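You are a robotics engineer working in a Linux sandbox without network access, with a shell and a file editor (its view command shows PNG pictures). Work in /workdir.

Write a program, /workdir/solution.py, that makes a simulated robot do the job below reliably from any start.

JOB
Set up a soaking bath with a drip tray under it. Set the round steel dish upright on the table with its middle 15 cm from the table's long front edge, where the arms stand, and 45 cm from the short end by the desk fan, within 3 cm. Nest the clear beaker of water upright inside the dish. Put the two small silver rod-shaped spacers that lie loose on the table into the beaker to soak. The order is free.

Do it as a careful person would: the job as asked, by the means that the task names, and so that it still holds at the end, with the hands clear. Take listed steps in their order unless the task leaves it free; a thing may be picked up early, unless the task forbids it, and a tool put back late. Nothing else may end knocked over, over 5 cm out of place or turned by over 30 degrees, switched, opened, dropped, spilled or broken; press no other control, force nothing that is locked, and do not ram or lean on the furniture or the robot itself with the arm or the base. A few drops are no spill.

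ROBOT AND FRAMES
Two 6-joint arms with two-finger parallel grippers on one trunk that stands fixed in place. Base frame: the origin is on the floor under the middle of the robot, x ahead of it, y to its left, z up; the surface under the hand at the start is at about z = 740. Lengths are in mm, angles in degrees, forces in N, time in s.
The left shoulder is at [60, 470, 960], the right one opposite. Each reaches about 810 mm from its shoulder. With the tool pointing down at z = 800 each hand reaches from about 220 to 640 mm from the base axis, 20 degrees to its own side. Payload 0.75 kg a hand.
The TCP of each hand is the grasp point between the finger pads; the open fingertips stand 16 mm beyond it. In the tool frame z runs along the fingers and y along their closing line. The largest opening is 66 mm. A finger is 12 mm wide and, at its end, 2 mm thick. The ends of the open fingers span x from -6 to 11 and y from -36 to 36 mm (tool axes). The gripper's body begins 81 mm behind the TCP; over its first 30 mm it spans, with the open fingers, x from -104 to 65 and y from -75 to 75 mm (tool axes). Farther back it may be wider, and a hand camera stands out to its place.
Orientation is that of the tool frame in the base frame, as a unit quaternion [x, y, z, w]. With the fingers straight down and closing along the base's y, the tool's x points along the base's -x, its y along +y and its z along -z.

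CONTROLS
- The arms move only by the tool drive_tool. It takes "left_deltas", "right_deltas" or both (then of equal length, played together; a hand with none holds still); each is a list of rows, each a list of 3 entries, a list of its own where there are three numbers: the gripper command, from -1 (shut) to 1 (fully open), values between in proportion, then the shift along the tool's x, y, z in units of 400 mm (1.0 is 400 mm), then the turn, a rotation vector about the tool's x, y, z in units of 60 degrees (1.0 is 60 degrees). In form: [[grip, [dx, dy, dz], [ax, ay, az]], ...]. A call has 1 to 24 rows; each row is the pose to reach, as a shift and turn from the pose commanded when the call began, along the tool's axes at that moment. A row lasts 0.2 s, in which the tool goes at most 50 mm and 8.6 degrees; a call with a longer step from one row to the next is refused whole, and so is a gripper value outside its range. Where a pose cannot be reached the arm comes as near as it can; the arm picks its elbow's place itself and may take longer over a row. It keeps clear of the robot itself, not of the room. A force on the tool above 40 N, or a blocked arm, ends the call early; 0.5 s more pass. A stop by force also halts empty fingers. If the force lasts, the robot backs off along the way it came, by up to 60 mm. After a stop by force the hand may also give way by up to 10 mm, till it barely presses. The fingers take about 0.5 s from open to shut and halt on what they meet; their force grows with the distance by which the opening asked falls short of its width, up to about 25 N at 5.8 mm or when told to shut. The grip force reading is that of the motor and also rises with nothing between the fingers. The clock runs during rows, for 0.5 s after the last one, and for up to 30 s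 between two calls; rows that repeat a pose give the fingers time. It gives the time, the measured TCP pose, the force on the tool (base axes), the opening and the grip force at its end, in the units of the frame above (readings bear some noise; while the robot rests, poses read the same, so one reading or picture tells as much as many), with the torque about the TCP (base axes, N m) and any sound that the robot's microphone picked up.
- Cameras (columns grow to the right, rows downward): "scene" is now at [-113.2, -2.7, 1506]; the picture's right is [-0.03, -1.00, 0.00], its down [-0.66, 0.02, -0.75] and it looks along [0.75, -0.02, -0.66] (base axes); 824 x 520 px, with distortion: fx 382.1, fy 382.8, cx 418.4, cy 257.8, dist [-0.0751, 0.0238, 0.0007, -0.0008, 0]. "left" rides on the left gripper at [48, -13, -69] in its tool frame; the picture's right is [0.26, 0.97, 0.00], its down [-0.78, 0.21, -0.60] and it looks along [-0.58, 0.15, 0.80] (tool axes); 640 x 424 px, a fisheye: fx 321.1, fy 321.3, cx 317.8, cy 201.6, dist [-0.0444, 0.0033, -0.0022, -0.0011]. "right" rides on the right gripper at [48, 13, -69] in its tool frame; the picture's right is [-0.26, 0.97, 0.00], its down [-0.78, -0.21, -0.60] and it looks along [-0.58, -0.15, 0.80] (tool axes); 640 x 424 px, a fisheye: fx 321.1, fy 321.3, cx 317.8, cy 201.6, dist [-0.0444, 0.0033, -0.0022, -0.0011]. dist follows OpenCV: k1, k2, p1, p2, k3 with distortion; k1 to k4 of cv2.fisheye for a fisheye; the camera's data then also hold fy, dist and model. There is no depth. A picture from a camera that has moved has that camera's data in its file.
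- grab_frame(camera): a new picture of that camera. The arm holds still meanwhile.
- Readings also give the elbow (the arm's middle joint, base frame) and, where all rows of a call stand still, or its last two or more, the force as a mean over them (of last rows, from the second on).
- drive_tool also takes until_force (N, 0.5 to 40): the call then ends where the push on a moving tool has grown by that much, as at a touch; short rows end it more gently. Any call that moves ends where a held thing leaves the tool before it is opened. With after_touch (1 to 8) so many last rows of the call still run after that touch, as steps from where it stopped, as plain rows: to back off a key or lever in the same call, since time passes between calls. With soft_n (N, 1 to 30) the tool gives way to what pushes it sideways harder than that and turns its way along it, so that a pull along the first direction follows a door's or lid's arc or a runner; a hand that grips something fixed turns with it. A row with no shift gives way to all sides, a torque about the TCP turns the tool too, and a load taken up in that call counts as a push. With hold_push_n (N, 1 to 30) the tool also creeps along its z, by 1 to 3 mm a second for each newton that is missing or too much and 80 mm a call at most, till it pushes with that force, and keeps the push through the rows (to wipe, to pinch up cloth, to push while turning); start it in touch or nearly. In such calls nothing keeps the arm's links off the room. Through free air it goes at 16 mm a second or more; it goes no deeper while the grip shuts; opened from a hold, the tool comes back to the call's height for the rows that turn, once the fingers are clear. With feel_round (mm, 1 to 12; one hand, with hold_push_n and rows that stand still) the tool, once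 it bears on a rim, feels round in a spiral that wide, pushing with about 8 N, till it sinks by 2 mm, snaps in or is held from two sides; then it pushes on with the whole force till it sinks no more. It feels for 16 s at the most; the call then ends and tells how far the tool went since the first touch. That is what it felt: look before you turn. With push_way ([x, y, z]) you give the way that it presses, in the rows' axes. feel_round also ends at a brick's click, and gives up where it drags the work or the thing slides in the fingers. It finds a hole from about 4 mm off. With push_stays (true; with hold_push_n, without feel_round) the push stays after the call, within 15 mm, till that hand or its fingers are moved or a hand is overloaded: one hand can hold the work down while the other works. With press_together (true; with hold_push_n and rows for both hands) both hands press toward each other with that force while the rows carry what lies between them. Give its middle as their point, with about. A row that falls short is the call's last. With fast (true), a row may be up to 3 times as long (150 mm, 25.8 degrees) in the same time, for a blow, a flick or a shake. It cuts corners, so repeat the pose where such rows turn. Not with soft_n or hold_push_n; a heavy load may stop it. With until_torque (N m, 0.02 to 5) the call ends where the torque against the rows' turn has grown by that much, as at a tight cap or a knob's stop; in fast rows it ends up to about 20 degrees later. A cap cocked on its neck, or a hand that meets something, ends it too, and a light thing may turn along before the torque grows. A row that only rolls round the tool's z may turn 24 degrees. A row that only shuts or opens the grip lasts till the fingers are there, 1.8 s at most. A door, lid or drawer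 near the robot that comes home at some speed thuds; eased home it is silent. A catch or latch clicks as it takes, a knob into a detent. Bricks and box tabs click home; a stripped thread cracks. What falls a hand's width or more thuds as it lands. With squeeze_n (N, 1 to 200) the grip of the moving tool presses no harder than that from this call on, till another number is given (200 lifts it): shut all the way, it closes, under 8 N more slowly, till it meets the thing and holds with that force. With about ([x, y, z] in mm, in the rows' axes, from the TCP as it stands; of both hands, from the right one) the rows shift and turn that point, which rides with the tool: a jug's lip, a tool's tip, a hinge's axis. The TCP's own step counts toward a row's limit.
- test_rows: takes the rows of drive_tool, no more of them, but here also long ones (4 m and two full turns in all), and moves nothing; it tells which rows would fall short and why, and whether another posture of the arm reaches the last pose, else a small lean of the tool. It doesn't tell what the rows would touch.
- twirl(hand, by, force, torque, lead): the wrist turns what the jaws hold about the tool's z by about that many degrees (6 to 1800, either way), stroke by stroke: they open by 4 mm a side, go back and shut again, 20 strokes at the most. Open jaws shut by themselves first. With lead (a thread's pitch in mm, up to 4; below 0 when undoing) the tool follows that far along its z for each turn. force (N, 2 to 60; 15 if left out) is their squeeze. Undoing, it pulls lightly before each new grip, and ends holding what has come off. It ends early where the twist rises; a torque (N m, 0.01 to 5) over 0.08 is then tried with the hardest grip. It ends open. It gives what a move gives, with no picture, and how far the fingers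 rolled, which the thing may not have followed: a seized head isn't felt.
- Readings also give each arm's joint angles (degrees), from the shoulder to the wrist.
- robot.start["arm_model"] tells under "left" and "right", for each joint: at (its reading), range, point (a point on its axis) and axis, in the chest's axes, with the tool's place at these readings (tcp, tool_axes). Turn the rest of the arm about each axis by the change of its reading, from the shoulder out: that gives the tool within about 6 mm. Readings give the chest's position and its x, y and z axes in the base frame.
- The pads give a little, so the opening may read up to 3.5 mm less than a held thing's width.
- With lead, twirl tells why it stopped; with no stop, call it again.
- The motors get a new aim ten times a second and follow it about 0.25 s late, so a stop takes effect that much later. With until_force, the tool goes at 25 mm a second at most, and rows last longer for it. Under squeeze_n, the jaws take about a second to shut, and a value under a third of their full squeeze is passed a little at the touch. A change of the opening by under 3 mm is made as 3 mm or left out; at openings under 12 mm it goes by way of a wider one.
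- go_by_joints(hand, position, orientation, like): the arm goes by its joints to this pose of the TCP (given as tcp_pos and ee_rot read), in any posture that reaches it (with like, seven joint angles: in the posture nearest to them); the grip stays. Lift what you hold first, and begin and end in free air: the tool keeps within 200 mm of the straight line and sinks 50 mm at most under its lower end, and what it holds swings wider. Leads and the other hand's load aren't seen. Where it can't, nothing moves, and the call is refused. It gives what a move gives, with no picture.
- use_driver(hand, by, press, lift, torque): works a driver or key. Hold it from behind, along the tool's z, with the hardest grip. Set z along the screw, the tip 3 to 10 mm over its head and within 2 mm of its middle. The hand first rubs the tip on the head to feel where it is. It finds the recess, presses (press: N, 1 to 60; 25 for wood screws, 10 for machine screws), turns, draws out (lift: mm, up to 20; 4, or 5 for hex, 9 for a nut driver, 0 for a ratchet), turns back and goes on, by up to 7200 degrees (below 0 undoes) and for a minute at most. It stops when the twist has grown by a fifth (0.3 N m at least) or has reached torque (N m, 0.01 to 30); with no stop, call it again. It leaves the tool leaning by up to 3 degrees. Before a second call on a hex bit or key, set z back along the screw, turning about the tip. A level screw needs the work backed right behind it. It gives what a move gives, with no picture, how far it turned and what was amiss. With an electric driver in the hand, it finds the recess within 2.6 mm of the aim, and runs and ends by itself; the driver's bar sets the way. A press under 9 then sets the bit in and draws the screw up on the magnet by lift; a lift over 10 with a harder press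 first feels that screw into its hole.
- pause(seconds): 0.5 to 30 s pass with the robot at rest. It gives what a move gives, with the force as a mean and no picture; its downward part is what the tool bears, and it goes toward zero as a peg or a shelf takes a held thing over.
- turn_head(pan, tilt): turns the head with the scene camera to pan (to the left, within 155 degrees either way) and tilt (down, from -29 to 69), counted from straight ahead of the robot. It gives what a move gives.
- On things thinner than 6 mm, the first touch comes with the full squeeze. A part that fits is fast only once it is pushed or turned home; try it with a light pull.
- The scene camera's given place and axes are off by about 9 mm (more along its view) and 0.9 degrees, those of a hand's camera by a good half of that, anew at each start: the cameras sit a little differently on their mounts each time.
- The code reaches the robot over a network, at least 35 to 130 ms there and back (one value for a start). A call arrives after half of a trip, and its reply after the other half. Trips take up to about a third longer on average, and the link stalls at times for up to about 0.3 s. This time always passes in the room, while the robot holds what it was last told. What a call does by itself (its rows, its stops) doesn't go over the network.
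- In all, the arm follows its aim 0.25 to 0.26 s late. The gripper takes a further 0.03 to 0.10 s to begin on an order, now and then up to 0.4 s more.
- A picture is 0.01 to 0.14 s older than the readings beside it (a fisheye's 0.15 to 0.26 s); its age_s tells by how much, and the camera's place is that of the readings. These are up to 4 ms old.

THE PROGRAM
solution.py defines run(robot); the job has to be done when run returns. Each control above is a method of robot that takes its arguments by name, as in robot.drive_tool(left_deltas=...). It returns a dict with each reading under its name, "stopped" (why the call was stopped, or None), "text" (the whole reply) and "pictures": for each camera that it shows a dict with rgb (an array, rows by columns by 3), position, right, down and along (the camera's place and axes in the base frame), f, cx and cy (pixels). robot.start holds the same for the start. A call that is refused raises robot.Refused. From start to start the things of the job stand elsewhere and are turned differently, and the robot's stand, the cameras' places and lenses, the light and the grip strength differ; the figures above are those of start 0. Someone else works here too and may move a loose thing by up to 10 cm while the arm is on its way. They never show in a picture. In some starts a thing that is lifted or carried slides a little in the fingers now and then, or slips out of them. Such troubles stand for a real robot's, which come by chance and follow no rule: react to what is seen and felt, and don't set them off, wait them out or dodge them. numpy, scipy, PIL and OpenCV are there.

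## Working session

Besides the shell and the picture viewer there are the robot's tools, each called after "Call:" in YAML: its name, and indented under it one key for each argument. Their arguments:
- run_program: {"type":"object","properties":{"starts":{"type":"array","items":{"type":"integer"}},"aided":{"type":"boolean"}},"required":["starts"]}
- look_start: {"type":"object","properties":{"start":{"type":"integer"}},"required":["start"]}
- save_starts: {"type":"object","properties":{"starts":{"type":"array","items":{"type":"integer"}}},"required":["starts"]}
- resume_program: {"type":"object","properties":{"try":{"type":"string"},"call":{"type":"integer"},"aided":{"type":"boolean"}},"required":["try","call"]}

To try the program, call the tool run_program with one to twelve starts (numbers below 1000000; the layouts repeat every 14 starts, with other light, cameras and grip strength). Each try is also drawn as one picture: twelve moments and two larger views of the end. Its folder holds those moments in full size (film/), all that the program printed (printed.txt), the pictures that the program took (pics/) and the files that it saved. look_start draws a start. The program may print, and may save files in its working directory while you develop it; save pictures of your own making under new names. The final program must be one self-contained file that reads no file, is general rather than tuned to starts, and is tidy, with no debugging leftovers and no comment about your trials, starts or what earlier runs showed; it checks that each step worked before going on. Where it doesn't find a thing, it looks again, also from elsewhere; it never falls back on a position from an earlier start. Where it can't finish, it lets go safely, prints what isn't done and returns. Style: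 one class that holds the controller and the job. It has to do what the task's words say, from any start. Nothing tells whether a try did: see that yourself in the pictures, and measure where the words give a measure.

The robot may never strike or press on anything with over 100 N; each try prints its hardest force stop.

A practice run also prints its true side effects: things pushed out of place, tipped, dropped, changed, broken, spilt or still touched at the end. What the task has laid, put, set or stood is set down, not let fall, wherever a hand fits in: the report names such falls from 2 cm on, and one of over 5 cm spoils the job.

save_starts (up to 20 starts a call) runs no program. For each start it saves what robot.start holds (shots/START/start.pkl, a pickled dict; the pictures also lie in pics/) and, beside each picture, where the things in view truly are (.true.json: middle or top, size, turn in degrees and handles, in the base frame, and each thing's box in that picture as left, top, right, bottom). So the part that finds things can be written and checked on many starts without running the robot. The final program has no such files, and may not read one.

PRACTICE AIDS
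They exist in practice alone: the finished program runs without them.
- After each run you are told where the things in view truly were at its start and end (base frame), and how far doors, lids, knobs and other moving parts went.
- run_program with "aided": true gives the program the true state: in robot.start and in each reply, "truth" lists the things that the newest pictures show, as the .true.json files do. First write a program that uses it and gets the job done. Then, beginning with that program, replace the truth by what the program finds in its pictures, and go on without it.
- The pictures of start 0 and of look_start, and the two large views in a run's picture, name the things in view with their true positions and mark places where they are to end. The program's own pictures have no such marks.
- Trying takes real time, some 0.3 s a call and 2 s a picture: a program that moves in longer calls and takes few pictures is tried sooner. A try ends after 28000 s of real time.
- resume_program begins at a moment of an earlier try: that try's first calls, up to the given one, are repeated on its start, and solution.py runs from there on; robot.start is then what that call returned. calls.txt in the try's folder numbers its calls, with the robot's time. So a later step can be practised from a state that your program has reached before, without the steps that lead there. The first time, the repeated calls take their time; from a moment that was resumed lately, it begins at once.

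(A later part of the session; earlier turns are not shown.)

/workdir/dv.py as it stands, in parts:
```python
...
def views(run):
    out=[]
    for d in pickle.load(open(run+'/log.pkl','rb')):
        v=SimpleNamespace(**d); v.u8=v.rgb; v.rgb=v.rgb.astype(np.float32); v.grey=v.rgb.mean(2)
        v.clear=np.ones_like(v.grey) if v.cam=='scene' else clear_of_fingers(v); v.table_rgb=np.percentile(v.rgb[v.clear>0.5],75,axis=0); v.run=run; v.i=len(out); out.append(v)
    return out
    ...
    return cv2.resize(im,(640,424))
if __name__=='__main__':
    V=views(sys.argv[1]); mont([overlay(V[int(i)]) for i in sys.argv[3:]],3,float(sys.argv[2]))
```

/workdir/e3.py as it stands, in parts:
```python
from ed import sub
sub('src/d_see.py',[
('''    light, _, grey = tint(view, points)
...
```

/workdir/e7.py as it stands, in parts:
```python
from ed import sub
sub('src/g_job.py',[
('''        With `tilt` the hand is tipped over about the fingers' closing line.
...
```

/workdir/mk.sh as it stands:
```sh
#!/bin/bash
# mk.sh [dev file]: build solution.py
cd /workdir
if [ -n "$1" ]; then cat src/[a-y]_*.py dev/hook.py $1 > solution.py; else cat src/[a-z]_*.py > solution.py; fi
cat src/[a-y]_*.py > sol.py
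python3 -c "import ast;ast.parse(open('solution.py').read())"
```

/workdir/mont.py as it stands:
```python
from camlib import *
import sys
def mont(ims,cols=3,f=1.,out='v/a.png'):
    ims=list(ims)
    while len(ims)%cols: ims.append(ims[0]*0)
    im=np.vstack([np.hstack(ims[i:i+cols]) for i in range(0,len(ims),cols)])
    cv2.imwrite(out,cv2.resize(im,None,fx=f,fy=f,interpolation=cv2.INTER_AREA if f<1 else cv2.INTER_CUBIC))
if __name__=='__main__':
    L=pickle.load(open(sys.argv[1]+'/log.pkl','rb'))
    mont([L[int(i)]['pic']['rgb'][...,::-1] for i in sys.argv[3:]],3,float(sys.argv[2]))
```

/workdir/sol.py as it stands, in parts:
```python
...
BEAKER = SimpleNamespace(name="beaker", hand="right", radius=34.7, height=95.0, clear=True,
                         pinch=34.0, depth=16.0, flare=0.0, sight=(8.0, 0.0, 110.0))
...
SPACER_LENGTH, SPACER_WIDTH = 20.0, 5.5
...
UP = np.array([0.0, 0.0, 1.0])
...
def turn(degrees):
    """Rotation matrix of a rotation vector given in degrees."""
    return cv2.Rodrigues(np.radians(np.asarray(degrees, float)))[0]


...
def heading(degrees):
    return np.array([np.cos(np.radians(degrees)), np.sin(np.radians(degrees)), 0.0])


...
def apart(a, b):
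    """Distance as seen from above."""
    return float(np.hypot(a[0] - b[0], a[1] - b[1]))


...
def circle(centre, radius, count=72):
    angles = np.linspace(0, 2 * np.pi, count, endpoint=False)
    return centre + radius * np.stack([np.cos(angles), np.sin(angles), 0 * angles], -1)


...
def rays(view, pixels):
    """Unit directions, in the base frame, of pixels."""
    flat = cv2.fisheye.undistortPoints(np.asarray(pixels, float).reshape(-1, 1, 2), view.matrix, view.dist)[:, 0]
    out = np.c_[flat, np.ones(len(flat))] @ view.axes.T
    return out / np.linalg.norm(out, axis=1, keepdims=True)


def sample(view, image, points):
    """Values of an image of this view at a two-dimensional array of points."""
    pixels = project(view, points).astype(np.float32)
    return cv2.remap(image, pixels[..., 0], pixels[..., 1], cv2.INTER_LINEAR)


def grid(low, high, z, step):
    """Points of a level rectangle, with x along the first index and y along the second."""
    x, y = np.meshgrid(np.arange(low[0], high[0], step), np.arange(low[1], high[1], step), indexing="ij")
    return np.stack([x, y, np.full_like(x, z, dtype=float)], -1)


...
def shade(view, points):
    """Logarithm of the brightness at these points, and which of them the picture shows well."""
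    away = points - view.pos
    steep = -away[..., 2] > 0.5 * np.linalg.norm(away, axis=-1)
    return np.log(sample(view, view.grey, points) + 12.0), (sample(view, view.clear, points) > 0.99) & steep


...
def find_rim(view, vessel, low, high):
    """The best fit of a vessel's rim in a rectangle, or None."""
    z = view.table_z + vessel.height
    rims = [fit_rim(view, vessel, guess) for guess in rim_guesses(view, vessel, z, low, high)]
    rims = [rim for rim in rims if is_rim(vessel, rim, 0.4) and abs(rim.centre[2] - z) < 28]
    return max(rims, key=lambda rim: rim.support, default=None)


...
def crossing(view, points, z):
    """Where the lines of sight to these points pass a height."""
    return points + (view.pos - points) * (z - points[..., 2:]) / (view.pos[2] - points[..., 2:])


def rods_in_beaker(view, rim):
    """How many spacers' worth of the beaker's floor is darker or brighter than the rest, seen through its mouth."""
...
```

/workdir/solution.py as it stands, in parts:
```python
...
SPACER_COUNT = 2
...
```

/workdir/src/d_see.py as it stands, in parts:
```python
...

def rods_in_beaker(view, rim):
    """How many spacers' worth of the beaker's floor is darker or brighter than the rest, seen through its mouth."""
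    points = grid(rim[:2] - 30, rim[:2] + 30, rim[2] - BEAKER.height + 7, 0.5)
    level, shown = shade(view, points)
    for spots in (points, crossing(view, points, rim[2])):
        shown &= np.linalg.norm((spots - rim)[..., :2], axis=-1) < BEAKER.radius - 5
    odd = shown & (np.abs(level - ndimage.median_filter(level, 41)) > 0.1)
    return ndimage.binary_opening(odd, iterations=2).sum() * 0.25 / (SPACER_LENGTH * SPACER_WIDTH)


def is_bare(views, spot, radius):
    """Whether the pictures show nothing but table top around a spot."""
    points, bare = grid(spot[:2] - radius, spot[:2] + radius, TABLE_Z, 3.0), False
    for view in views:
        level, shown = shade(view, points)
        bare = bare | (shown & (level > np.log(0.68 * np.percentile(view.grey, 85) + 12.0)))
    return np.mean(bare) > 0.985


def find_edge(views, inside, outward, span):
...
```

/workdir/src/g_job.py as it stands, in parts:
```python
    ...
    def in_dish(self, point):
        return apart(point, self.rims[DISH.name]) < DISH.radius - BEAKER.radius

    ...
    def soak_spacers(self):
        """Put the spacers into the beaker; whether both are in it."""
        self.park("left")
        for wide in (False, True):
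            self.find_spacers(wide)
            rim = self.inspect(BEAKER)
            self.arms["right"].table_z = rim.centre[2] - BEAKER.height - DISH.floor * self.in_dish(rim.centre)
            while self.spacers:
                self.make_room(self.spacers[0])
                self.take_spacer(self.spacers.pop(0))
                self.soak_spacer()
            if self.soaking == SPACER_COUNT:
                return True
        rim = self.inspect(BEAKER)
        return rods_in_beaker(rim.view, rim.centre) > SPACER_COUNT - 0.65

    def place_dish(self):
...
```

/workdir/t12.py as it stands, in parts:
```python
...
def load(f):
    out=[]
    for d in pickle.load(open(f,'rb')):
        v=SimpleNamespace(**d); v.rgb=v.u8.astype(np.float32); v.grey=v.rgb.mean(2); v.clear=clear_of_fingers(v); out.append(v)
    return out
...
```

```bash
cd /workdir && cat > cnt.py <<'EOF'
from dv import *
import json
def from_png(f):
    j=json.load(open(f[:-4]+'.json')); rgb=cv2.imread(f)[...,::-1].astype(np.float32)
    v=SimpleNamespace(rgb=rgb,grey=rgb.mean(2),pos=np.array(j['position']),axes=Rotation.from_matrix(np.array([j[n] for n in ('right','down','along')]).T).as_matrix(),
      matrix=np.array([[j['f'],0,j['cx']],[0,j['fy'],j['cy']],[0,0,1.]]),dist=np.array(j['dist'],float),table_z=740.,run=f,i=0)
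    v.clear=np.ones_like(v.grey); v.clear[150:]=0
    v.table_rgb=np.percentile(rgb[:150].reshape(-1,3),75,axis=0)
    return v
out=[]
def add(v,name):
    r=rays(v,[[318,65]])[0]; c=v.pos+r*(835-v.pos[2])/r[2]
    rim=find_rim(v,BEAKER,c[:2]-40,c[:2]+40)
    if rim is None: return
    pts=grid(rim.centre[:2]-36,rim.centre[:2]+36,rim.centre[2]-BEAKER.height+7,.5)[:144,:144]
    w=SimpleNamespace(**{k:getattr(v,k) for k in ('pos','axes','matrix','dist')}); w.grey=v.grey[:160].astype(np.float16); w.clear=v.clear[:160].astype(np.float16)
    out.append(dict(name=name,rim=rim.centre,view=w,crop=sample(v,v.rgb,pts).astype(np.uint8),n=rods_in_beaker(v,rim.centre)))
for run in sorted(glob.glob('runs/0*/log.pkl')):
    run=run[:-8]
    if int(run[5:8])<12: continue
    try: V=views(run)
    except Exception as e: print(run,e); continue
    for v in V:
        if v.cam=='right' and v.tag=='inspect': add(v,f'{run[6:8]}.{run[14:]}.{v.i}')
for k in ['061','064','090','188','190','229','257','311','313','321']:
    add(from_png(f'runs/023_start134/pics/{k}_right.png'),'134.'+k)
pickle.dump(out,open('cnt.pkl','wb')); print(len(out))
EOF
time python3 cnt.py && python3 - <<'EOF'
from dv import *
O=pickle.load(open('cnt.pkl','rb'))
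print(np.round(sorted(o['n'] for o in O),2).tolist())
print([(o['name'],round(o['n'],2)) for o in O[-10:]])
EOF
```

```text
208
[0.0, 0.0, 0.0, 0.0, 0.0, 0.0, 0.0, 0.0, 0.0, 0.0, 0.0, 0.0, 0.0, 0.0, 0.0, 0.0, 0.0, 0.0, 0.0, 0.0, 0.0, 0.0, 0.0, 0.0, 0.0, 0.0, 0.0, 0.0, 0.0, 0.0, 0.0, 0.0, 0.0, 0.0, 0.0, 0.0, 0.0, 0.0, 0.0, 0.0, 0.0, 0.0, 0.0, 0.0, 0.0, 0.0, 0.0, 0.0, 0.0, 0.0, 0.0, 0.0, 0.0, 0.0, 0.0, 0.0, 0.0, 0.0, 0.0, 0.0, 0.0, 0.0, 0.0, 0.0, 0.0, 0.0, 0.0, 0.0, 0.0, 0.0, 0.0, 0.0, 0.0, 0.03, 0.12, 0.13, 0.18, 0.23, 0.46, 0.48, 0.55, 0.55, 0.56, 0.56, 0.56, 0.64, 0.67, 0.7, 0.7, 0.72, 0.74, 0.79, 0.8, 0.81, 0.81, 0.82, 0.82, 0.86, 0.86, 0.86, 0.87, 0.88, 0.91, 0.94, 0.95, 0.95, 0.96, 0.97, 0.98, 0.99, 1.0, 1.0, 1.01, 1.02, 1.02, 1.04, 1.04, 1.05, 1.06, 1.06, 1.06, 1.06, 1.08, 1.08, 1.09, 1.14, 1.15, 1.15, 1.17, 1.18, 1.25, 1.3, 1.31, 1.31, 1.32, 1.32, 1.36, 1.37, 1.38, 1.39, 1.41, 1.42, 1.43, 1.44, 1.45, 1.46, 1.47, 1.48, 1.49, 1.5, 1.5, 1.51, 1.54, 1.58, 1.59, 1.59, 1.6, 1.61, 1.64, 1.65, 1.65, 1.66, 1.66, 1.67, 1.68, 1.69, 1.72, 1.72, 1.73, 1.74, 1.75, 1.75, 1.75, 1.75, 1.76, 1.76, 1.77, 1.78, 1.78, 1.8, 1.81, 1.81, 1.81, 1.81, 1.82, 1.89, 1.89, 1.93, 1.99, 2.0, 2.12, 2.15, 2.2, 2.21, 2.22, 2.25, 2.26, 2.27, 2.28, 2.31, 2.32, 2.33, 2.33, 2.64, 2.69, 3.13, 3.21, 3.66]
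[('134.061', np.float64(0.0)), ('134.064', np.float64(0.0)), ('134.090', np.float64(0.0)), ('134.188', np.float64(1.43)), ('134.190', np.float64(1.37)), ('134.229', np.float64(1.42)), ('134.257', np.float64(2.0)), ('134.311', np.float64(1.75)), ('134.313', np.float64(1.99)), ('134.321', np.float64(3.66))]
real	1m55.975s
user	2m30.474s
sys	0m4.541s
```

```bash
cd /workdir && python3 - <<'EOF'
from dv import *
O=pickle.load(open('cnt.pkl','rb'))
ims=[]
for i,o in sorted(enumerate(O),key=lambda io:io[1]['n']):
    if o['n']>0.01:
        im=cv2.resize(o['crop'][::-1,::-1,::-1].copy(),(110,110),interpolation=cv2.INTER_AREA)
        cv2.putText(im,f"{i} {o['n']:.2f}",(1,11),0,.4,(0,0,255),1); ims.append(im)
mont(ims,13,1)
EOF
```

```text
(no output)
```

View /workdir/v/a.png

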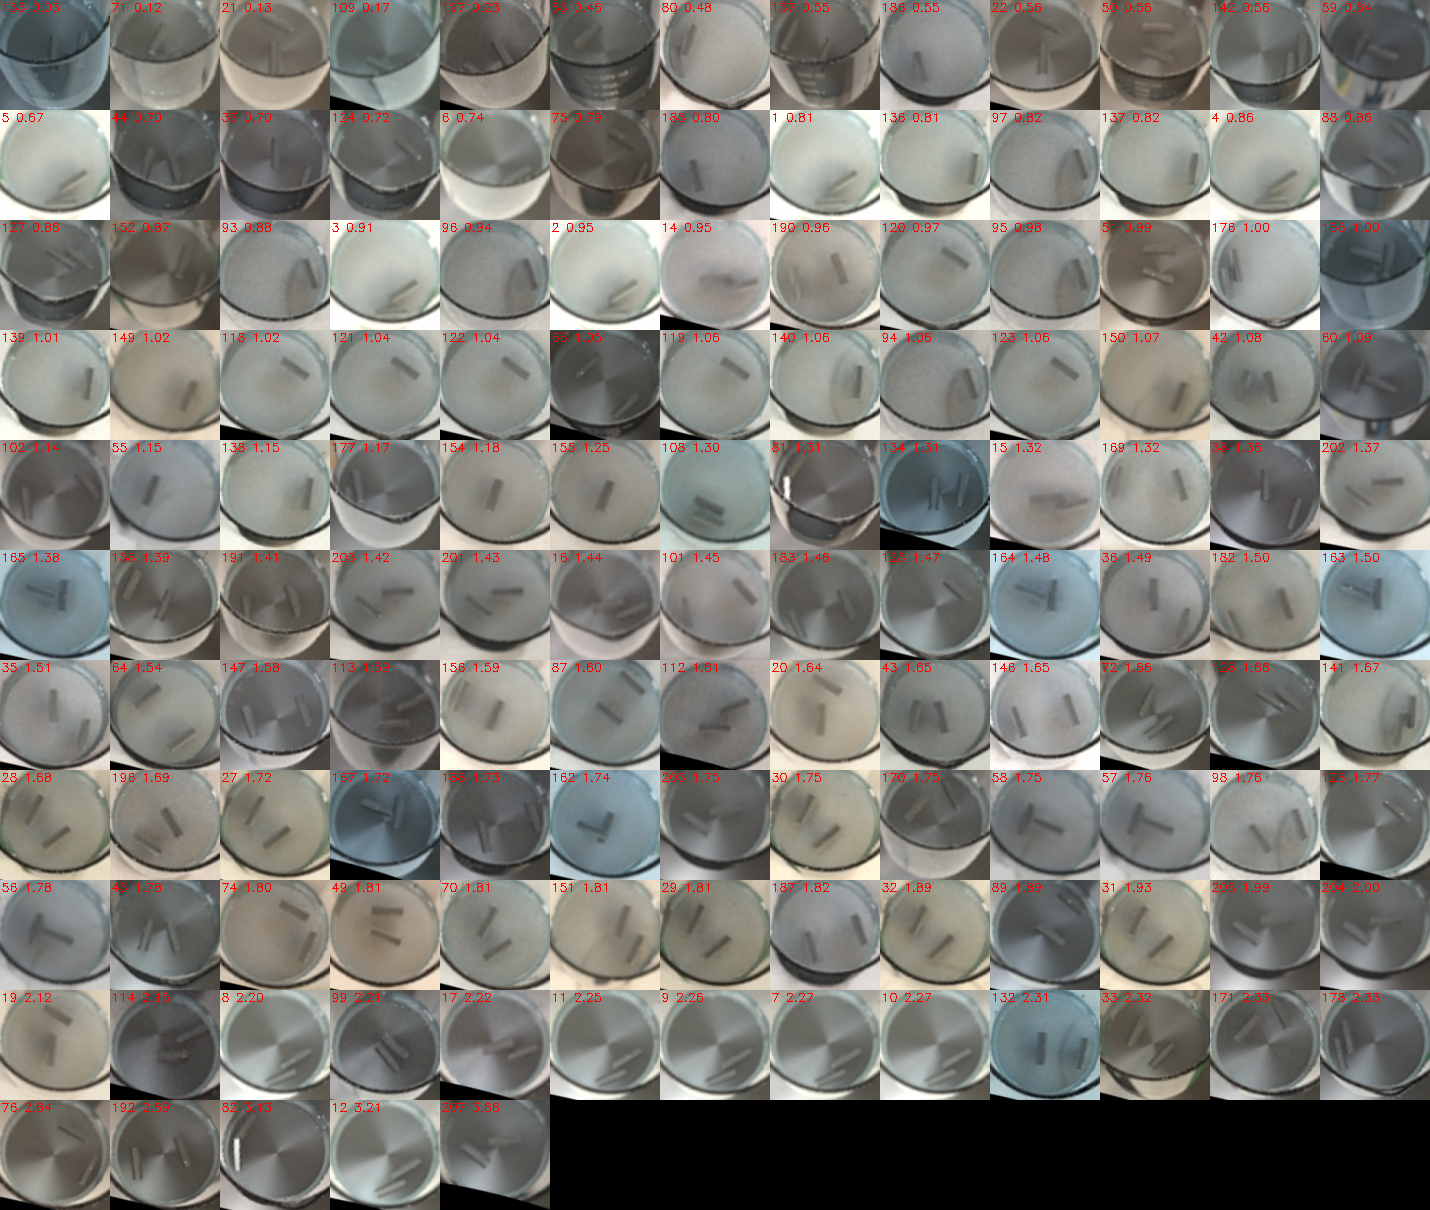

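```bash
cd /workdir && cat > cnt2.py <<'EOF'
from dv import *
O=pickle.load(open('cnt.pkl','rb'))
for o in O:
    o['view'].grey=o['view'].grey.astype(np.float32); o['view'].clear=o['view'].clear.astype(np.float32)
def peaks(view,rim,margin=4,sig=2.0,k=3):
    points = grid(rim[:2] - 40, rim[:2] + 40, rim[2] - BEAKER.height + 7, 0.5)
    level, shown = shade(view, points)
    for spots in (points, crossing(view, points, rim[2])):
        shown &= np.linalg.norm((spots - rim)[..., :2], axis=-1) < BEAKER.radius - margin
    gx,gy=(ndimage.gaussian_filter(level,1.2,o)*shown for o in ((1,0),(0,1)))
    flat=grid((-14,-14),(14.1,14.1),0.,.5); S=[]
    yaws=range(0,180,10)
    for yaw in yaws:
        t=(flat@turn(UP*yaw))[...,:2]; h=heading(yaw)
        along,across=gx*h[0]+gy*h[1],gy*h[0]-gx*h[1]
        def f(im,mid,half):
            k=np.clip(np.array(half)-np.abs(t-mid),0,1).prod(2); return cv2.filter2D(im,-1,k/k.sum())
        q=[np.abs(f(across,(a,b),(5,1))) for a in (-4.5,4.5) for b in (-2.6,2.6)]
        e=[f(np.abs(along),(a,0),(1.3,3)) for a in (-10,10)]
        S.append(np.prod(q+e,0)**(1/6))
    S=np.array(S); out=[]
    for _ in range(k):
        a,i,j=np.unravel_index(S.argmax(),S.shape); out.append((S[a,i,j],i,j,yaws[a]))
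        for b,yaw in enumerate(yaws):
            d=points-points[i,j]
            near=(np.abs((d@turn(UP*yaws[a]))[...,:2])<(17,4.5)).all(2)|(np.abs((d@turn(UP*yaw))[...,:2])<(12,4.5)).all(2)
            S[b][near]=0
    return out,level
if __name__=='__main__':
    R=[peaks(o['view'],o['rim']) for o in O]; pickle.dump(R,open('cnt2.pkl','wb'))
    ims=[]
    for i in np.argsort([r[0][1][0] for r in R]):
        P,level=R[i]
        if O[i]['n']<0.01 and i%6: continue
        if apart(O[i]['view'].pos,O[i]['rim'])>200: continue
        im=np.clip((level-np.median(level[50:110,50:110]))*250+128,0,255).astype(np.uint8); im=cv2.cvtColor(im,cv2.COLOR_GRAY2BGR)
        for (s,a,b,yaw),c in zip(P,((0,255,0),(0,255,255),(0,0,255))): cv2.circle(im,(int(b),int(a)),2,c,-1)
        im=cv2.resize(im[10:150,10:150],(110,110),interpolation=cv2.INTER_AREA)
        cv2.putText(im,' '.join('%d'%(1000*p[0]) for p in P),(1,11),0,.42,(0,0,255),1); cv2.putText(im,str(i),(1,107),0,.36,(255,0,0),1); ims.append(im)
    mont(ims,13,1)
EOF
time python3 cnt2.py
```

```text
/workdir/cnt2.py:20: RuntimeWarning: invalid value encountered in power
  S.append(np.prod(q+e,0)**(1/6))
Traceback (most recent call last):
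  File "/workdir/cnt2.py", line 39, in <module>
    cv2.putText(im,' '.join('%d'%(1000*p[0]) for p in P),(1,11),0,.42,(0,0,255),1); cv2.putText(im,str(i),(1,107),0,.36,(255,0,0),1); ims.append(im)
                   ~~~~~~~~^^^^^^^^^^^^^^^^^^^^^^^^^^^^^
  File "/workdir/cnt2.py", line 39, in <genexpr>
    cv2.putText(im,' '.join('%d'%(1000*p[0]) for p in P),(1,11),0,.42,(0,0,255),1); cv2.putText(im,str(i),(1,107),0,.36,(255,0,0),1); ims.append(im)
                            ~~~~^^~~~~~~~~~~
ValueError: cannot convert float NaN to integer

real	0m52.291s
user	0m51.326s
sys	0m0.752s
```

View /workdir/v/a.png

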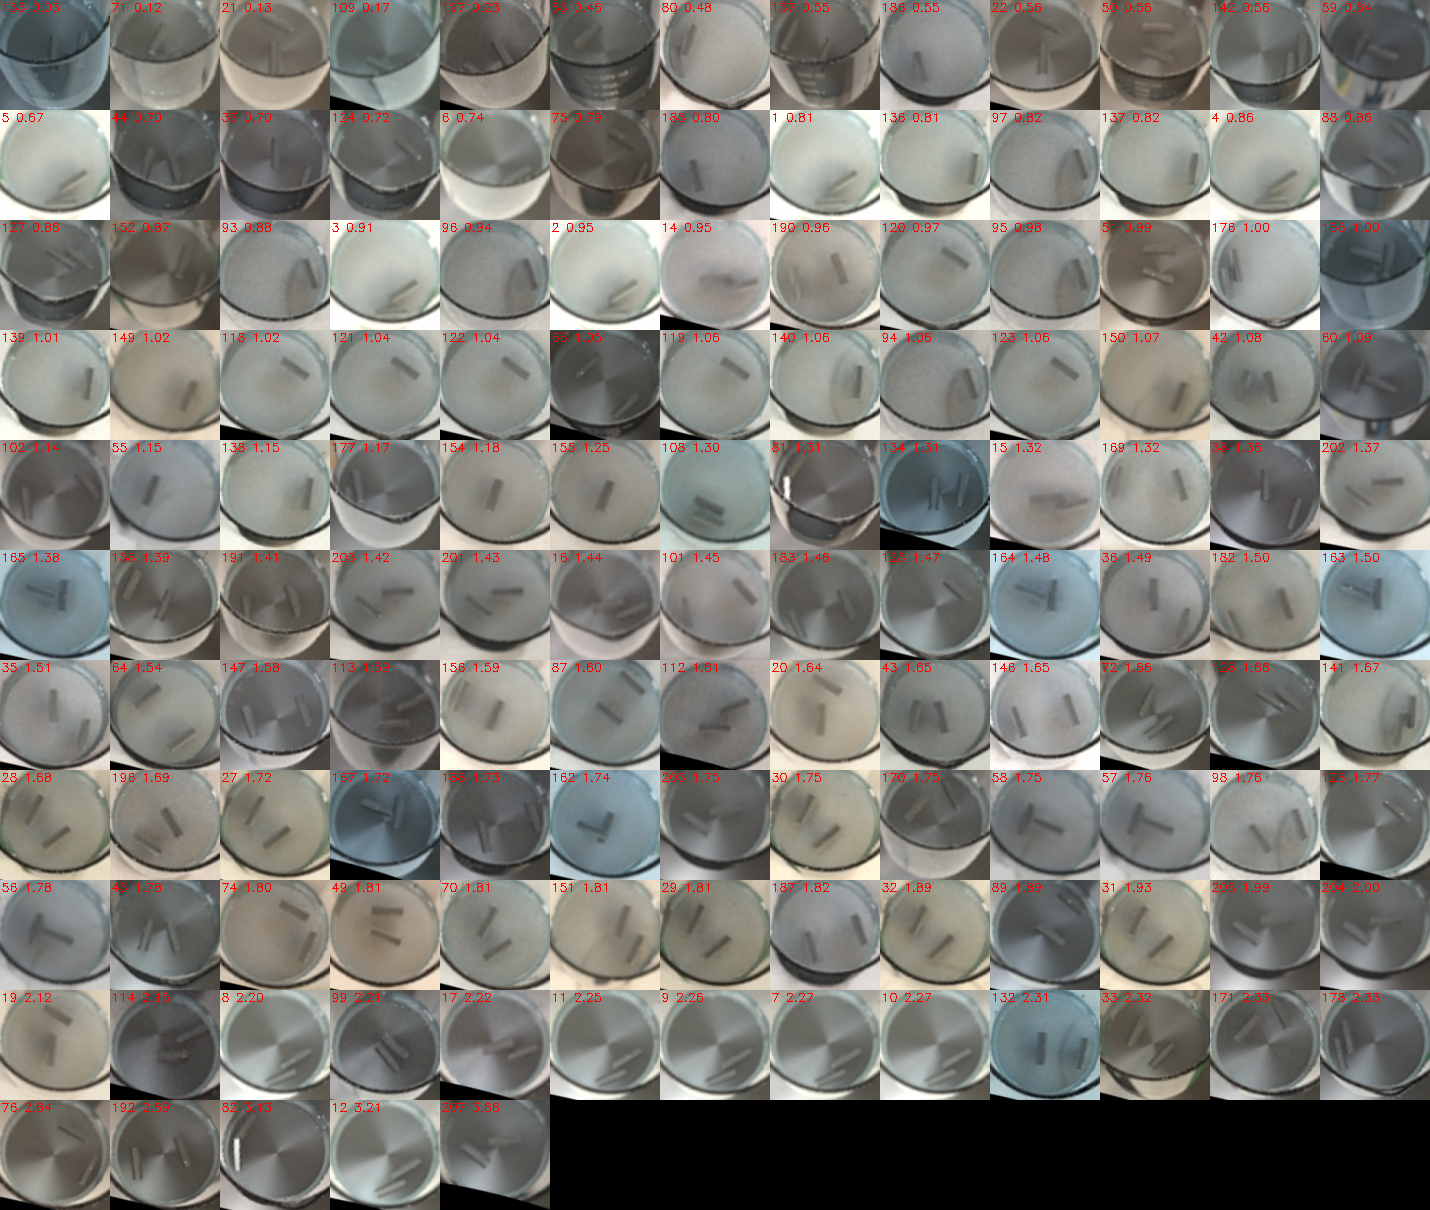

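```bash
cd /workdir && sed -i 's/S.append(np.prod(q+e,0)\*\*(1\/6))/S.append(np.abs(np.prod(q+e,0))**(1\/6))/' cnt2.py && python3 cnt2.py && echo ok
```

```text
ok
```

View /workdir/v/a.png

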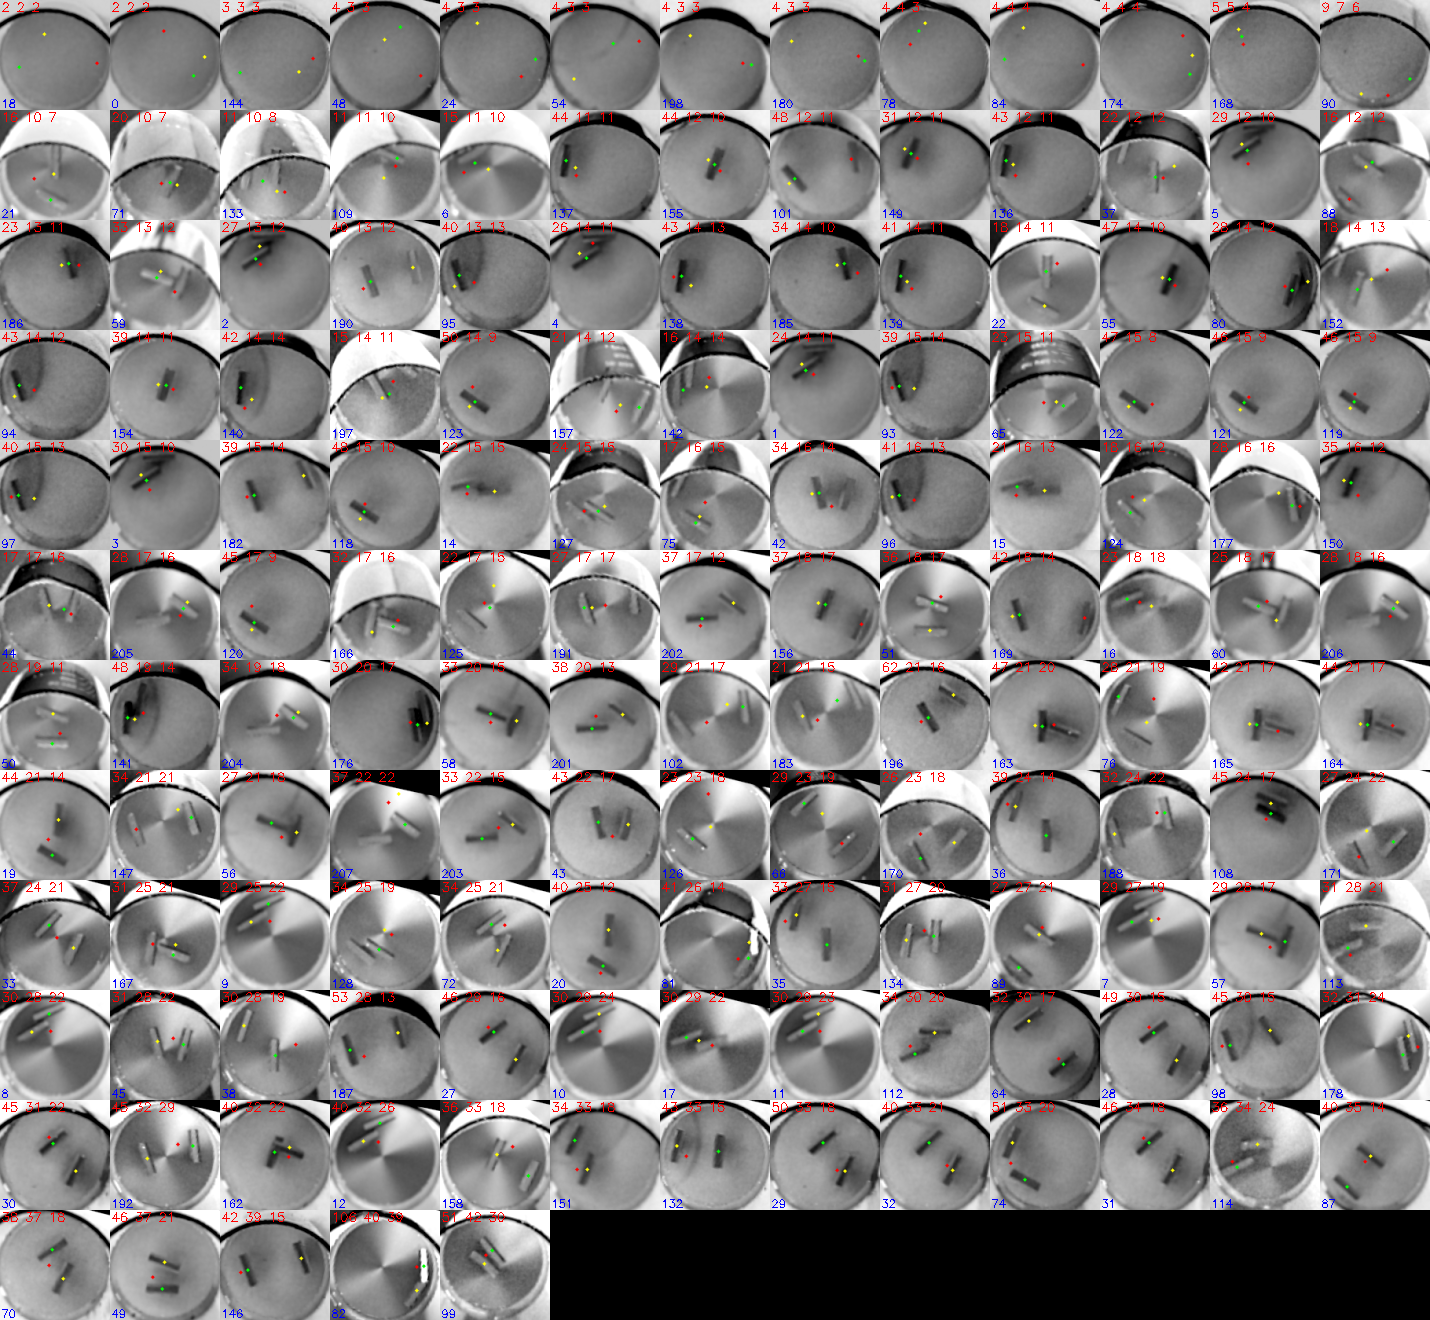

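```bash
cd /workdir && cat > cnt3.py <<'EOF'
from dv import *
O=pickle.load(open('cnt.pkl','rb'))
for o in O:
    o['view'].grey=o['view'].grey.astype(np.float32); o['view'].clear=o['view'].clear.astype(np.float32)
def covers(view,rim,thr=.07,margin=4,size=19):
    points = grid(rim[:2] - 40, rim[:2] + 40, rim[2] - BEAKER.height + 7, 0.5)
    level, shown = shade(view, points)
    for spots in (points, crossing(view, points, rim[2])):
        shown &= np.linalg.norm((spots - rim)[..., :2], axis=-1) < BEAKER.radius - margin
    level=ndimage.gaussian_filter(level,1.0)
    filled=np.where(shown,level,np.median(level[shown]))
    dark=ndimage.binary_opening(shown & (ndimage.black_tophat(filled,size)>thr),iterations=2)
    d0=dark.copy(); out=[]
    for _ in range(3):
        if dark.sum()<5: out.append(0); continue
        spots=points[dark]; best=None
        for yaw in range(0,180,10):
            t=(spots@turn(UP*yaw))[:,:2]
            d=np.abs(t[::3,None]-t)
            n=(d<(SPACER_LENGTH/2,SPACER_WIDTH/2)).all(2).sum(1); k=n.argmax()
            if best is None or n[k]>best[0]: best=n[k],(d[k]<(SPACER_LENGTH/2+2,SPACER_WIDTH/2+2)).all(1)
        out.append(best[0]*.25/110); dark[dark]=~best[1]
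    return out,level,d0
T=[i for i,o in enumerate(O) if o['rim'][2]<842 or np.mean(o['crop'][50:94,50:94])>125]
R={i:covers(O[i]['view'],O[i]['rim']) for i in T}
print('empty',np.round(sorted(R[i][0][0] for i in T if O[i]['n']<.01),2).tolist()[-8:])
ims=[]
for i in sorted(T,key=lambda i:R[i][0][1]):
    if O[i]['n']<.01: continue
    P,level,d=R[i]
    im=np.clip((level-np.median(level[50:110,50:110]))*250+128,0,255).astype(np.uint8); im=cv2.cvtColor(im,cv2.COLOR_GRAY2BGR); im[d,1]+=50
    im=cv2.resize(im[10:150,10:150],(100,100),interpolation=cv2.INTER_AREA)
    cv2.putText(im,' '.join('%d'%(100*p) for p in P),(1,11),0,.42,(0,0,255),1); cv2.putText(im,str(i),(1,97),0,.36,(255,0,0),1); ims.append(im)
mont(ims,13,1)
EOF
time python3 cnt3.py
```

```text
empty [0.42, 0.45, 0.45, 0.47, 0.48, 0.55, 0.62, 0.7]
real	0m16.107s
user	0m15.996s
sys	0m0.284s
```

View /workdir/v/a.png

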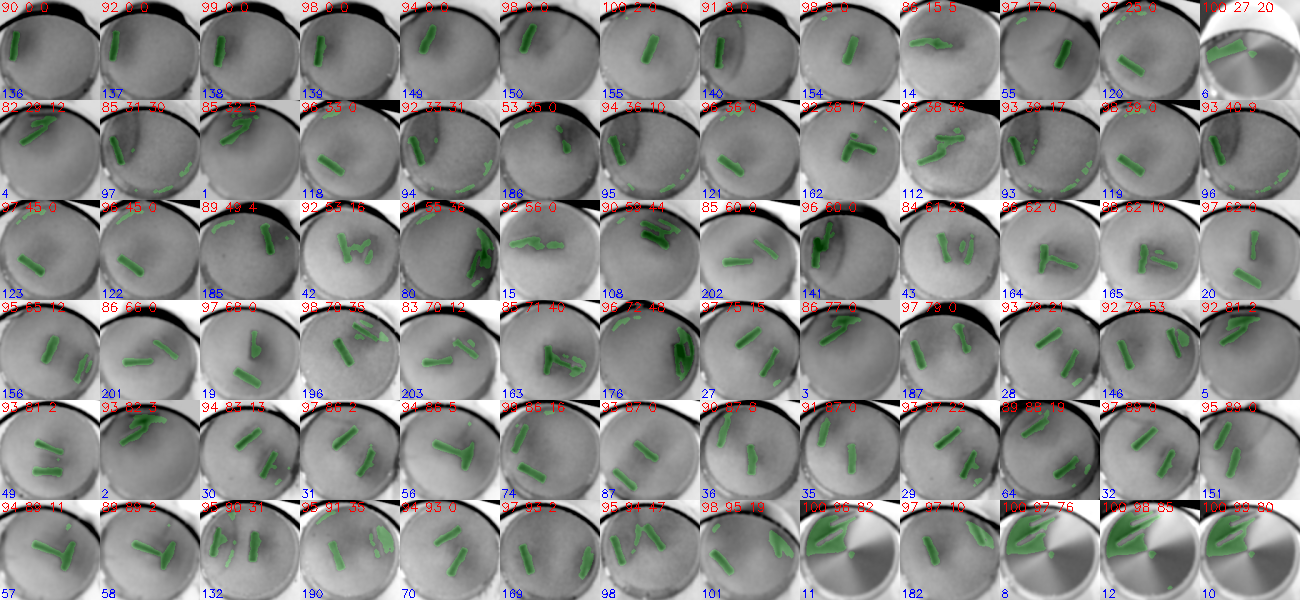

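```bash
cd /workdir && cat > cnt4.py <<'EOF'
from dv import *
import itertools
O=pickle.load(open('cnt.pkl','rb'))
for o in O:
    o['view'].grey=o['view'].grey.astype(np.float32); o['view'].clear=o['view'].clear.astype(np.float32)
T=[i for i,o in enumerate(O) if (o['rim'][2]<842 or np.mean(o['crop'][50:94,50:94])>125) and not 6<=i<=12]
ONE=[136,137,138,139,149,150,155,140,154,55,120,97,118,94,186,95,121,93,119,96,123,122,185]
ZERO=[i for i in T if O[i]['n']<.01]; TWO=[i for i in T if i not in ONE+ZERO]
P={}
for i in T:
    view,rim=O[i]['view'],O[i]['rim']
    points = grid(rim[:2] - 34, rim[:2] + 34, rim[2] - BEAKER.height + 7, 0.5)
    level, shown = shade(view, points)
    r=np.max([np.linalg.norm((s - rim)[..., :2], axis=-1) for s in (points, crossing(view, points, rim[2]))],0)
    soft=ndimage.gaussian_filter(level,1.0)
    P[i]=points,shown,r,dict(med=ndimage.median_filter(level,41)-soft,top=ndimage.black_tophat(soft,19),top2=ndimage.black_tophat(soft,27))
def covers(i,kind,thr,margin):
    points,shown,r,D=P[i]
    spots=points[ndimage.binary_opening(shown&(r<BEAKER.radius-margin)&(D[kind]>thr),iterations=2)]; out=[]
    for _ in range(2):
        if len(spots)<5: out.append(0); continue
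        best=None
        for yaw in range(0,180,15):
            t=(spots@turn(UP*yaw))[:,:2]; d=np.abs(t[::7,None]-t)
            n=(d<(SPACER_LENGTH/2,SPACER_WIDTH/2)).all(2).sum(1); k=n.argmax()
            if best is None or n[k]>best[0]: best=n[k],(d[k]<(SPACER_LENGTH/2+2,SPACER_WIDTH/2+2)).all(1)
        out.append(best[0]*.25/110); spots=spots[~best[1]]
    return out
for kind,thr,margin in itertools.product(('med','top','top2'),(.05,.07,.1),(4,5)):
    z=max(covers(i,kind,thr,margin)[0] for i in ZERO); o=sorted(covers(i,kind,thr,margin)[1] for i in ONE); t=sorted(covers(i,kind,thr,margin)[1] for i in TWO)
    print(kind,thr,margin,'zero %.2f'%z,'one',np.round(o[-3:],2).tolist(),'two',np.round(t[:8],2).tolist(),len(t),flush=True)
EOF
time python3 cnt4.py
```

```text
med 0.05 4 zero 0.57 one [0.49, 0.49, 0.52] two [0.35, 0.52, 0.54, 0.55, 0.61, 0.61, 0.62, 0.63] 50
med 0.05 5 zero 0.57 one [0.48, 0.5, 0.51] two [0.35, 0.39, 0.4, 0.43, 0.48, 0.51, 0.55, 0.61] 50
med 0.07 4 zero 0.25 one [0.17, 0.17, 0.22] two [0.12, 0.32, 0.36, 0.36, 0.37, 0.4, 0.4, 0.48] 50
med 0.07 5 zero 0.25 one [0.16, 0.18, 0.21] two [0.05, 0.27, 0.28, 0.3, 0.32, 0.34, 0.36, 0.37] 50
med 0.1 4 zero 0.00 one [0.07, 0.07, 0.07] two [0.0, 0.11, 0.14, 0.15, 0.16, 0.16, 0.16, 0.16] 50
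med 0.1 5 zero 0.00 one [0.03, 0.04, 0.06] two [0.0, 0.04, 0.11, 0.13, 0.15, 0.16, 0.16, 0.16] 50
top 0.05 4 zero 0.65 one [0.55, 0.57, 0.62] two [0.3, 0.33, 0.4, 0.45, 0.5, 0.54, 0.6, 0.61] 50
top 0.05 5 zero 0.64 one [0.44, 0.44, 0.46] two [0.2, 0.34, 0.4, 0.43, 0.47, 0.47, 0.52, 0.53] 50
top 0.07 4 zero 0.51 one [0.2, 0.24, 0.27] two [0.18, 0.24, 0.35, 0.38, 0.39, 0.41, 0.41, 0.48] 50
top 0.07 5 zero 0.50 one [0.11, 0.17, 0.18] two [0.18, 0.35, 0.39, 0.39, 0.41, 0.41, 0.43, 0.43] 50
top 0.1 4 zero 0.10 one [0.07, 0.09, 0.1] two [0.03, 0.08, 0.11, 0.19, 0.21, 0.22, 0.22, 0.23] 50
top 0.1 5 zero 0.00 one [0.0, 0.0, 0.01] two [0.03, 0.08, 0.08, 0.11, 0.14, 0.21, 0.21, 0.22] 50
top2 0.05 4 zero 0.92 one [0.85, 0.85, 0.88] two [0.57, 0.57, 0.63, 0.68, 0.75, 0.77, 0.79, 0.8] 50
top2 0.05 5 zero 0.90 one [0.75, 0.77, 0.77] two [0.38, 0.41, 0.52, 0.52, 0.6, 0.6, 0.63, 0.66] 50
top2 0.07 4 zero 0.77 one [0.4, 0.42, 0.52] two [0.28, 0.37, 0.46, 0.47, 0.56, 0.72, 0.73, 0.73] 50
top2 0.07 5 zero 0.70 one [0.26, 0.28, 0.29] two [0.23, 0.24, 0.27, 0.42, 0.47, 0.52, 0.52, 0.59] 50
top2 0.1 4 zero 0.49 one [0.11, 0.15, 0.21] two [0.21, 0.26, 0.27, 0.28, 0.3, 0.31, 0.39, 0.4] 50
top2 0.1 5 zero 0.19 one [0.06, 0.08, 0.08] two [0.15, 0.15, 0.22, 0.27, 0.28, 0.3, 0.31, 0.33] 50
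real	1m27.109s
user	1m27.140s
sys	0m0.160s
```

```bash
cd /workdir && cp solution.py good_023.py && cp -r src src_023 && python3 - <<'EOF'
import re
s=open('src/d_see.py').read()
a=s.index('def rods_in_beaker'); b=s.index('def is_bare')
s=s[:a]+'''def rods_in_beaker(view, rim):
    """How many spacers show as dark bars, through its mouth, on the floor of a beaker that stands on the table."""
    points = grid(rim[:2] - 34, rim[:2] + 34, rim[2] - BEAKER.height + 7, 0.5)
    level, shown = shade(view, points)
    for spots in (points, crossing(view, points, rim[2])):
        shown &= np.linalg.norm((spots - rim)[..., :2], axis=-1) < BEAKER.radius - 4
    dark = shown & (ndimage.median_filter(level, 41) - ndimage.gaussian_filter(level, 1.0) > 0.07)
    spots, half = points[ndimage.binary_opening(dark, iterations=2)], np.array([SPACER_LENGTH, SPACER_WIDTH]) / 2
    for count in range(SPACER_COUNT):
        bars = (np.abs((spots - middle) @ turn(UP * yaw))[:, :2] - half
                for middle in spots[::7] for yaw in range(0, 180, 15))
        outside = max(bars, key=lambda bar: (bar < 0).all(1).sum(), default=spots)
        if 0.25 * (outside < 0).all(1).sum() < 0.3 * SPACER_LENGTH * SPACER_WIDTH:
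            return count
        spots = spots[(outside > 2).any(1)]
    return SPACER_COUNT


'''+s[b:]
open('src/d_see.py','w').write(s)
s=open('src/g_job.py').read()
old="        return rods_in_beaker(rim.view, rim.centre) > SPACER_COUNT - 0.65\n"
assert old in s
s=s.replace(old,"        return not self.in_dish(rim.centre) and rods_in_beaker(rim.view, rim.centre) == SPACER_COUNT\n")
old='''"""Put the spacers into the beaker; whether both are in it."""'''
assert old in s
s=s.replace(old,'''"""Put the spacers into the beaker; whether both are in it. One that has slipped may have fallen into it."""''')
open('src/g_job.py','w').write(s)
EOF
./mk.sh && awk 'length>120' solution.py && python3 - <<'EOF'
from dv import *
import collections,time
O=pickle.load(open('cnt.pkl','rb'))
for o in O:
    o['view'].grey=o['view'].grey.astype(np.float32); o['view'].clear=o['view'].clear.astype(np.float32)
T=[i for i,o in enumerate(O) if (o['rim'][2]<842 or np.mean(o['crop'][50:94,50:94])>125) and not 6<=i<=12]
ONE=[136,137,138,139,149,150,155,140,154,55,120,97,118,94,186,95,121,93,119,96,123,122,185]
ZERO=[i for i in T if O[i]['n']<.01]; TWO=[i for i in T if i not in ONE+ZERO]
t=time.time()
for name,L in (('0',ZERO),('1',ONE),('2',TWO)): print(name,collections.Counter(rods_in_beaker(O[i]['view'],O[i]['rim']) for i in L))
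print((time.time()-t)/len(T))
EOF
python3 - <<'EOF'
import cv2,glob,re
for r in ('125','135'):
    print(r,open(f'/workdir/runs/023_start{r}/printed.txt').read()); print(' '.join(f.split('/')[-1][:-4] for f in sorted(glob.glob(f'/workdir/runs/023_start{r}/pics/*_right.png'))))
EOF
```

```text
0 Counter({0: 73})
1 Counter({1: 23})
2 Counter({2: 49, 1: 1})
0.19687041191205587
125 Mishap: the spacer is not held as it should be.
Done: both spacers in the beaker.
Done: the hands clear.
Done: the dish at its place with the beaker in it.

000_right 037_right 039_right 042_right 044_right 048_right 050_right 052_right 055_right 057_right 059_right 062_right 065_right 067_right 081_right 083_right 085_right 088_right 090_right 092_right 095_right 097_right 100_right 114_right 116_right 123_right 125_right 140_right 142_right 180_right 183_right 186_right 188_right 196_right 209_right 211_right
135 Mishap: the spacer is not held as it should be.
Done: both spacers in the beaker.
Done: the hands clear.
Done: the dish at its place with the beaker in it.

000_right 037_right 039_right 042_right 044_right 048_right 050_right 052_right 055_right 057_right 059_right 062_right 064_right 066_right 081_right 083_right 086_right 088_right 090_right 093_right 096_right 099_right 103_right 105_right 125_right 127_right 130_right 147_right 150_right 157_right 159_right 172_right 175_right 211_right 213_right 217_right 219_right 227_right 238_right 241_right
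```

```bash
cd /workdir && python3 - <<'EOF'
import cv2
from mont import mont
ims=[]
for r,n in (('125',['065','067','097','100']),('135',['064','066','103','105'])):
  for k in n:
    im=cv2.imread(f'runs/023_start{r}/pics/{k}_right.png')[:260,140:500].copy()
    cv2.putText(im,r+' '+k,(5,25),0,.7,(0,0,255),2); ims.append(im)
mont(ims,4,1)
EOF
sed -n '55,72p' runs/023_start125/calls.txt | tr '\n' '|'; echo; sed -n '54,72p' runs/023_start135/calls.txt | tr '\n' '|'
```

```text
55 93.9 s grab_frame|56 95.7 s drive_tool|57 97.0 s drive_tool|58 98.2 s drive_tool|59 99.4 s drive_tool|60 100.6 s drive_tool|61 101.5 s drive_tool|62 102.9 s drive_tool|63 105.5 s drive_tool|64 106.7 s drive_tool|65 111.6 s drive_tool|66 111.7 s grab_frame|67 113.5 s drive_tool|68 113.6 s grab_frame|69 115.4 s drive_tool|70 115.4 s grab_frame|71 117.8 s drive_tool|72 117.9 s grab_frame|
54 91.7 s drive_tool|55 91.8 s grab_frame|56 93.7 s drive_tool|57 94.9 s drive_tool|58 96.1 s drive_tool|59 97.3 s drive_tool|60 98.5 s drive_tool|61 100.0 s drive_tool|62 101.0 s drive_tool|63 102.4 s drive_tool|64 105.0 s drive_tool|65 106.2 s drive_tool|66 109.2 s drive_tool|67 109.3 s grab_frame|68 111.2 s drive_tool|69 111.3 s grab_frame|70 112.9 s drive_tool|71 113.0 s grab_frame|72 115.3 s drive_tool|
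```

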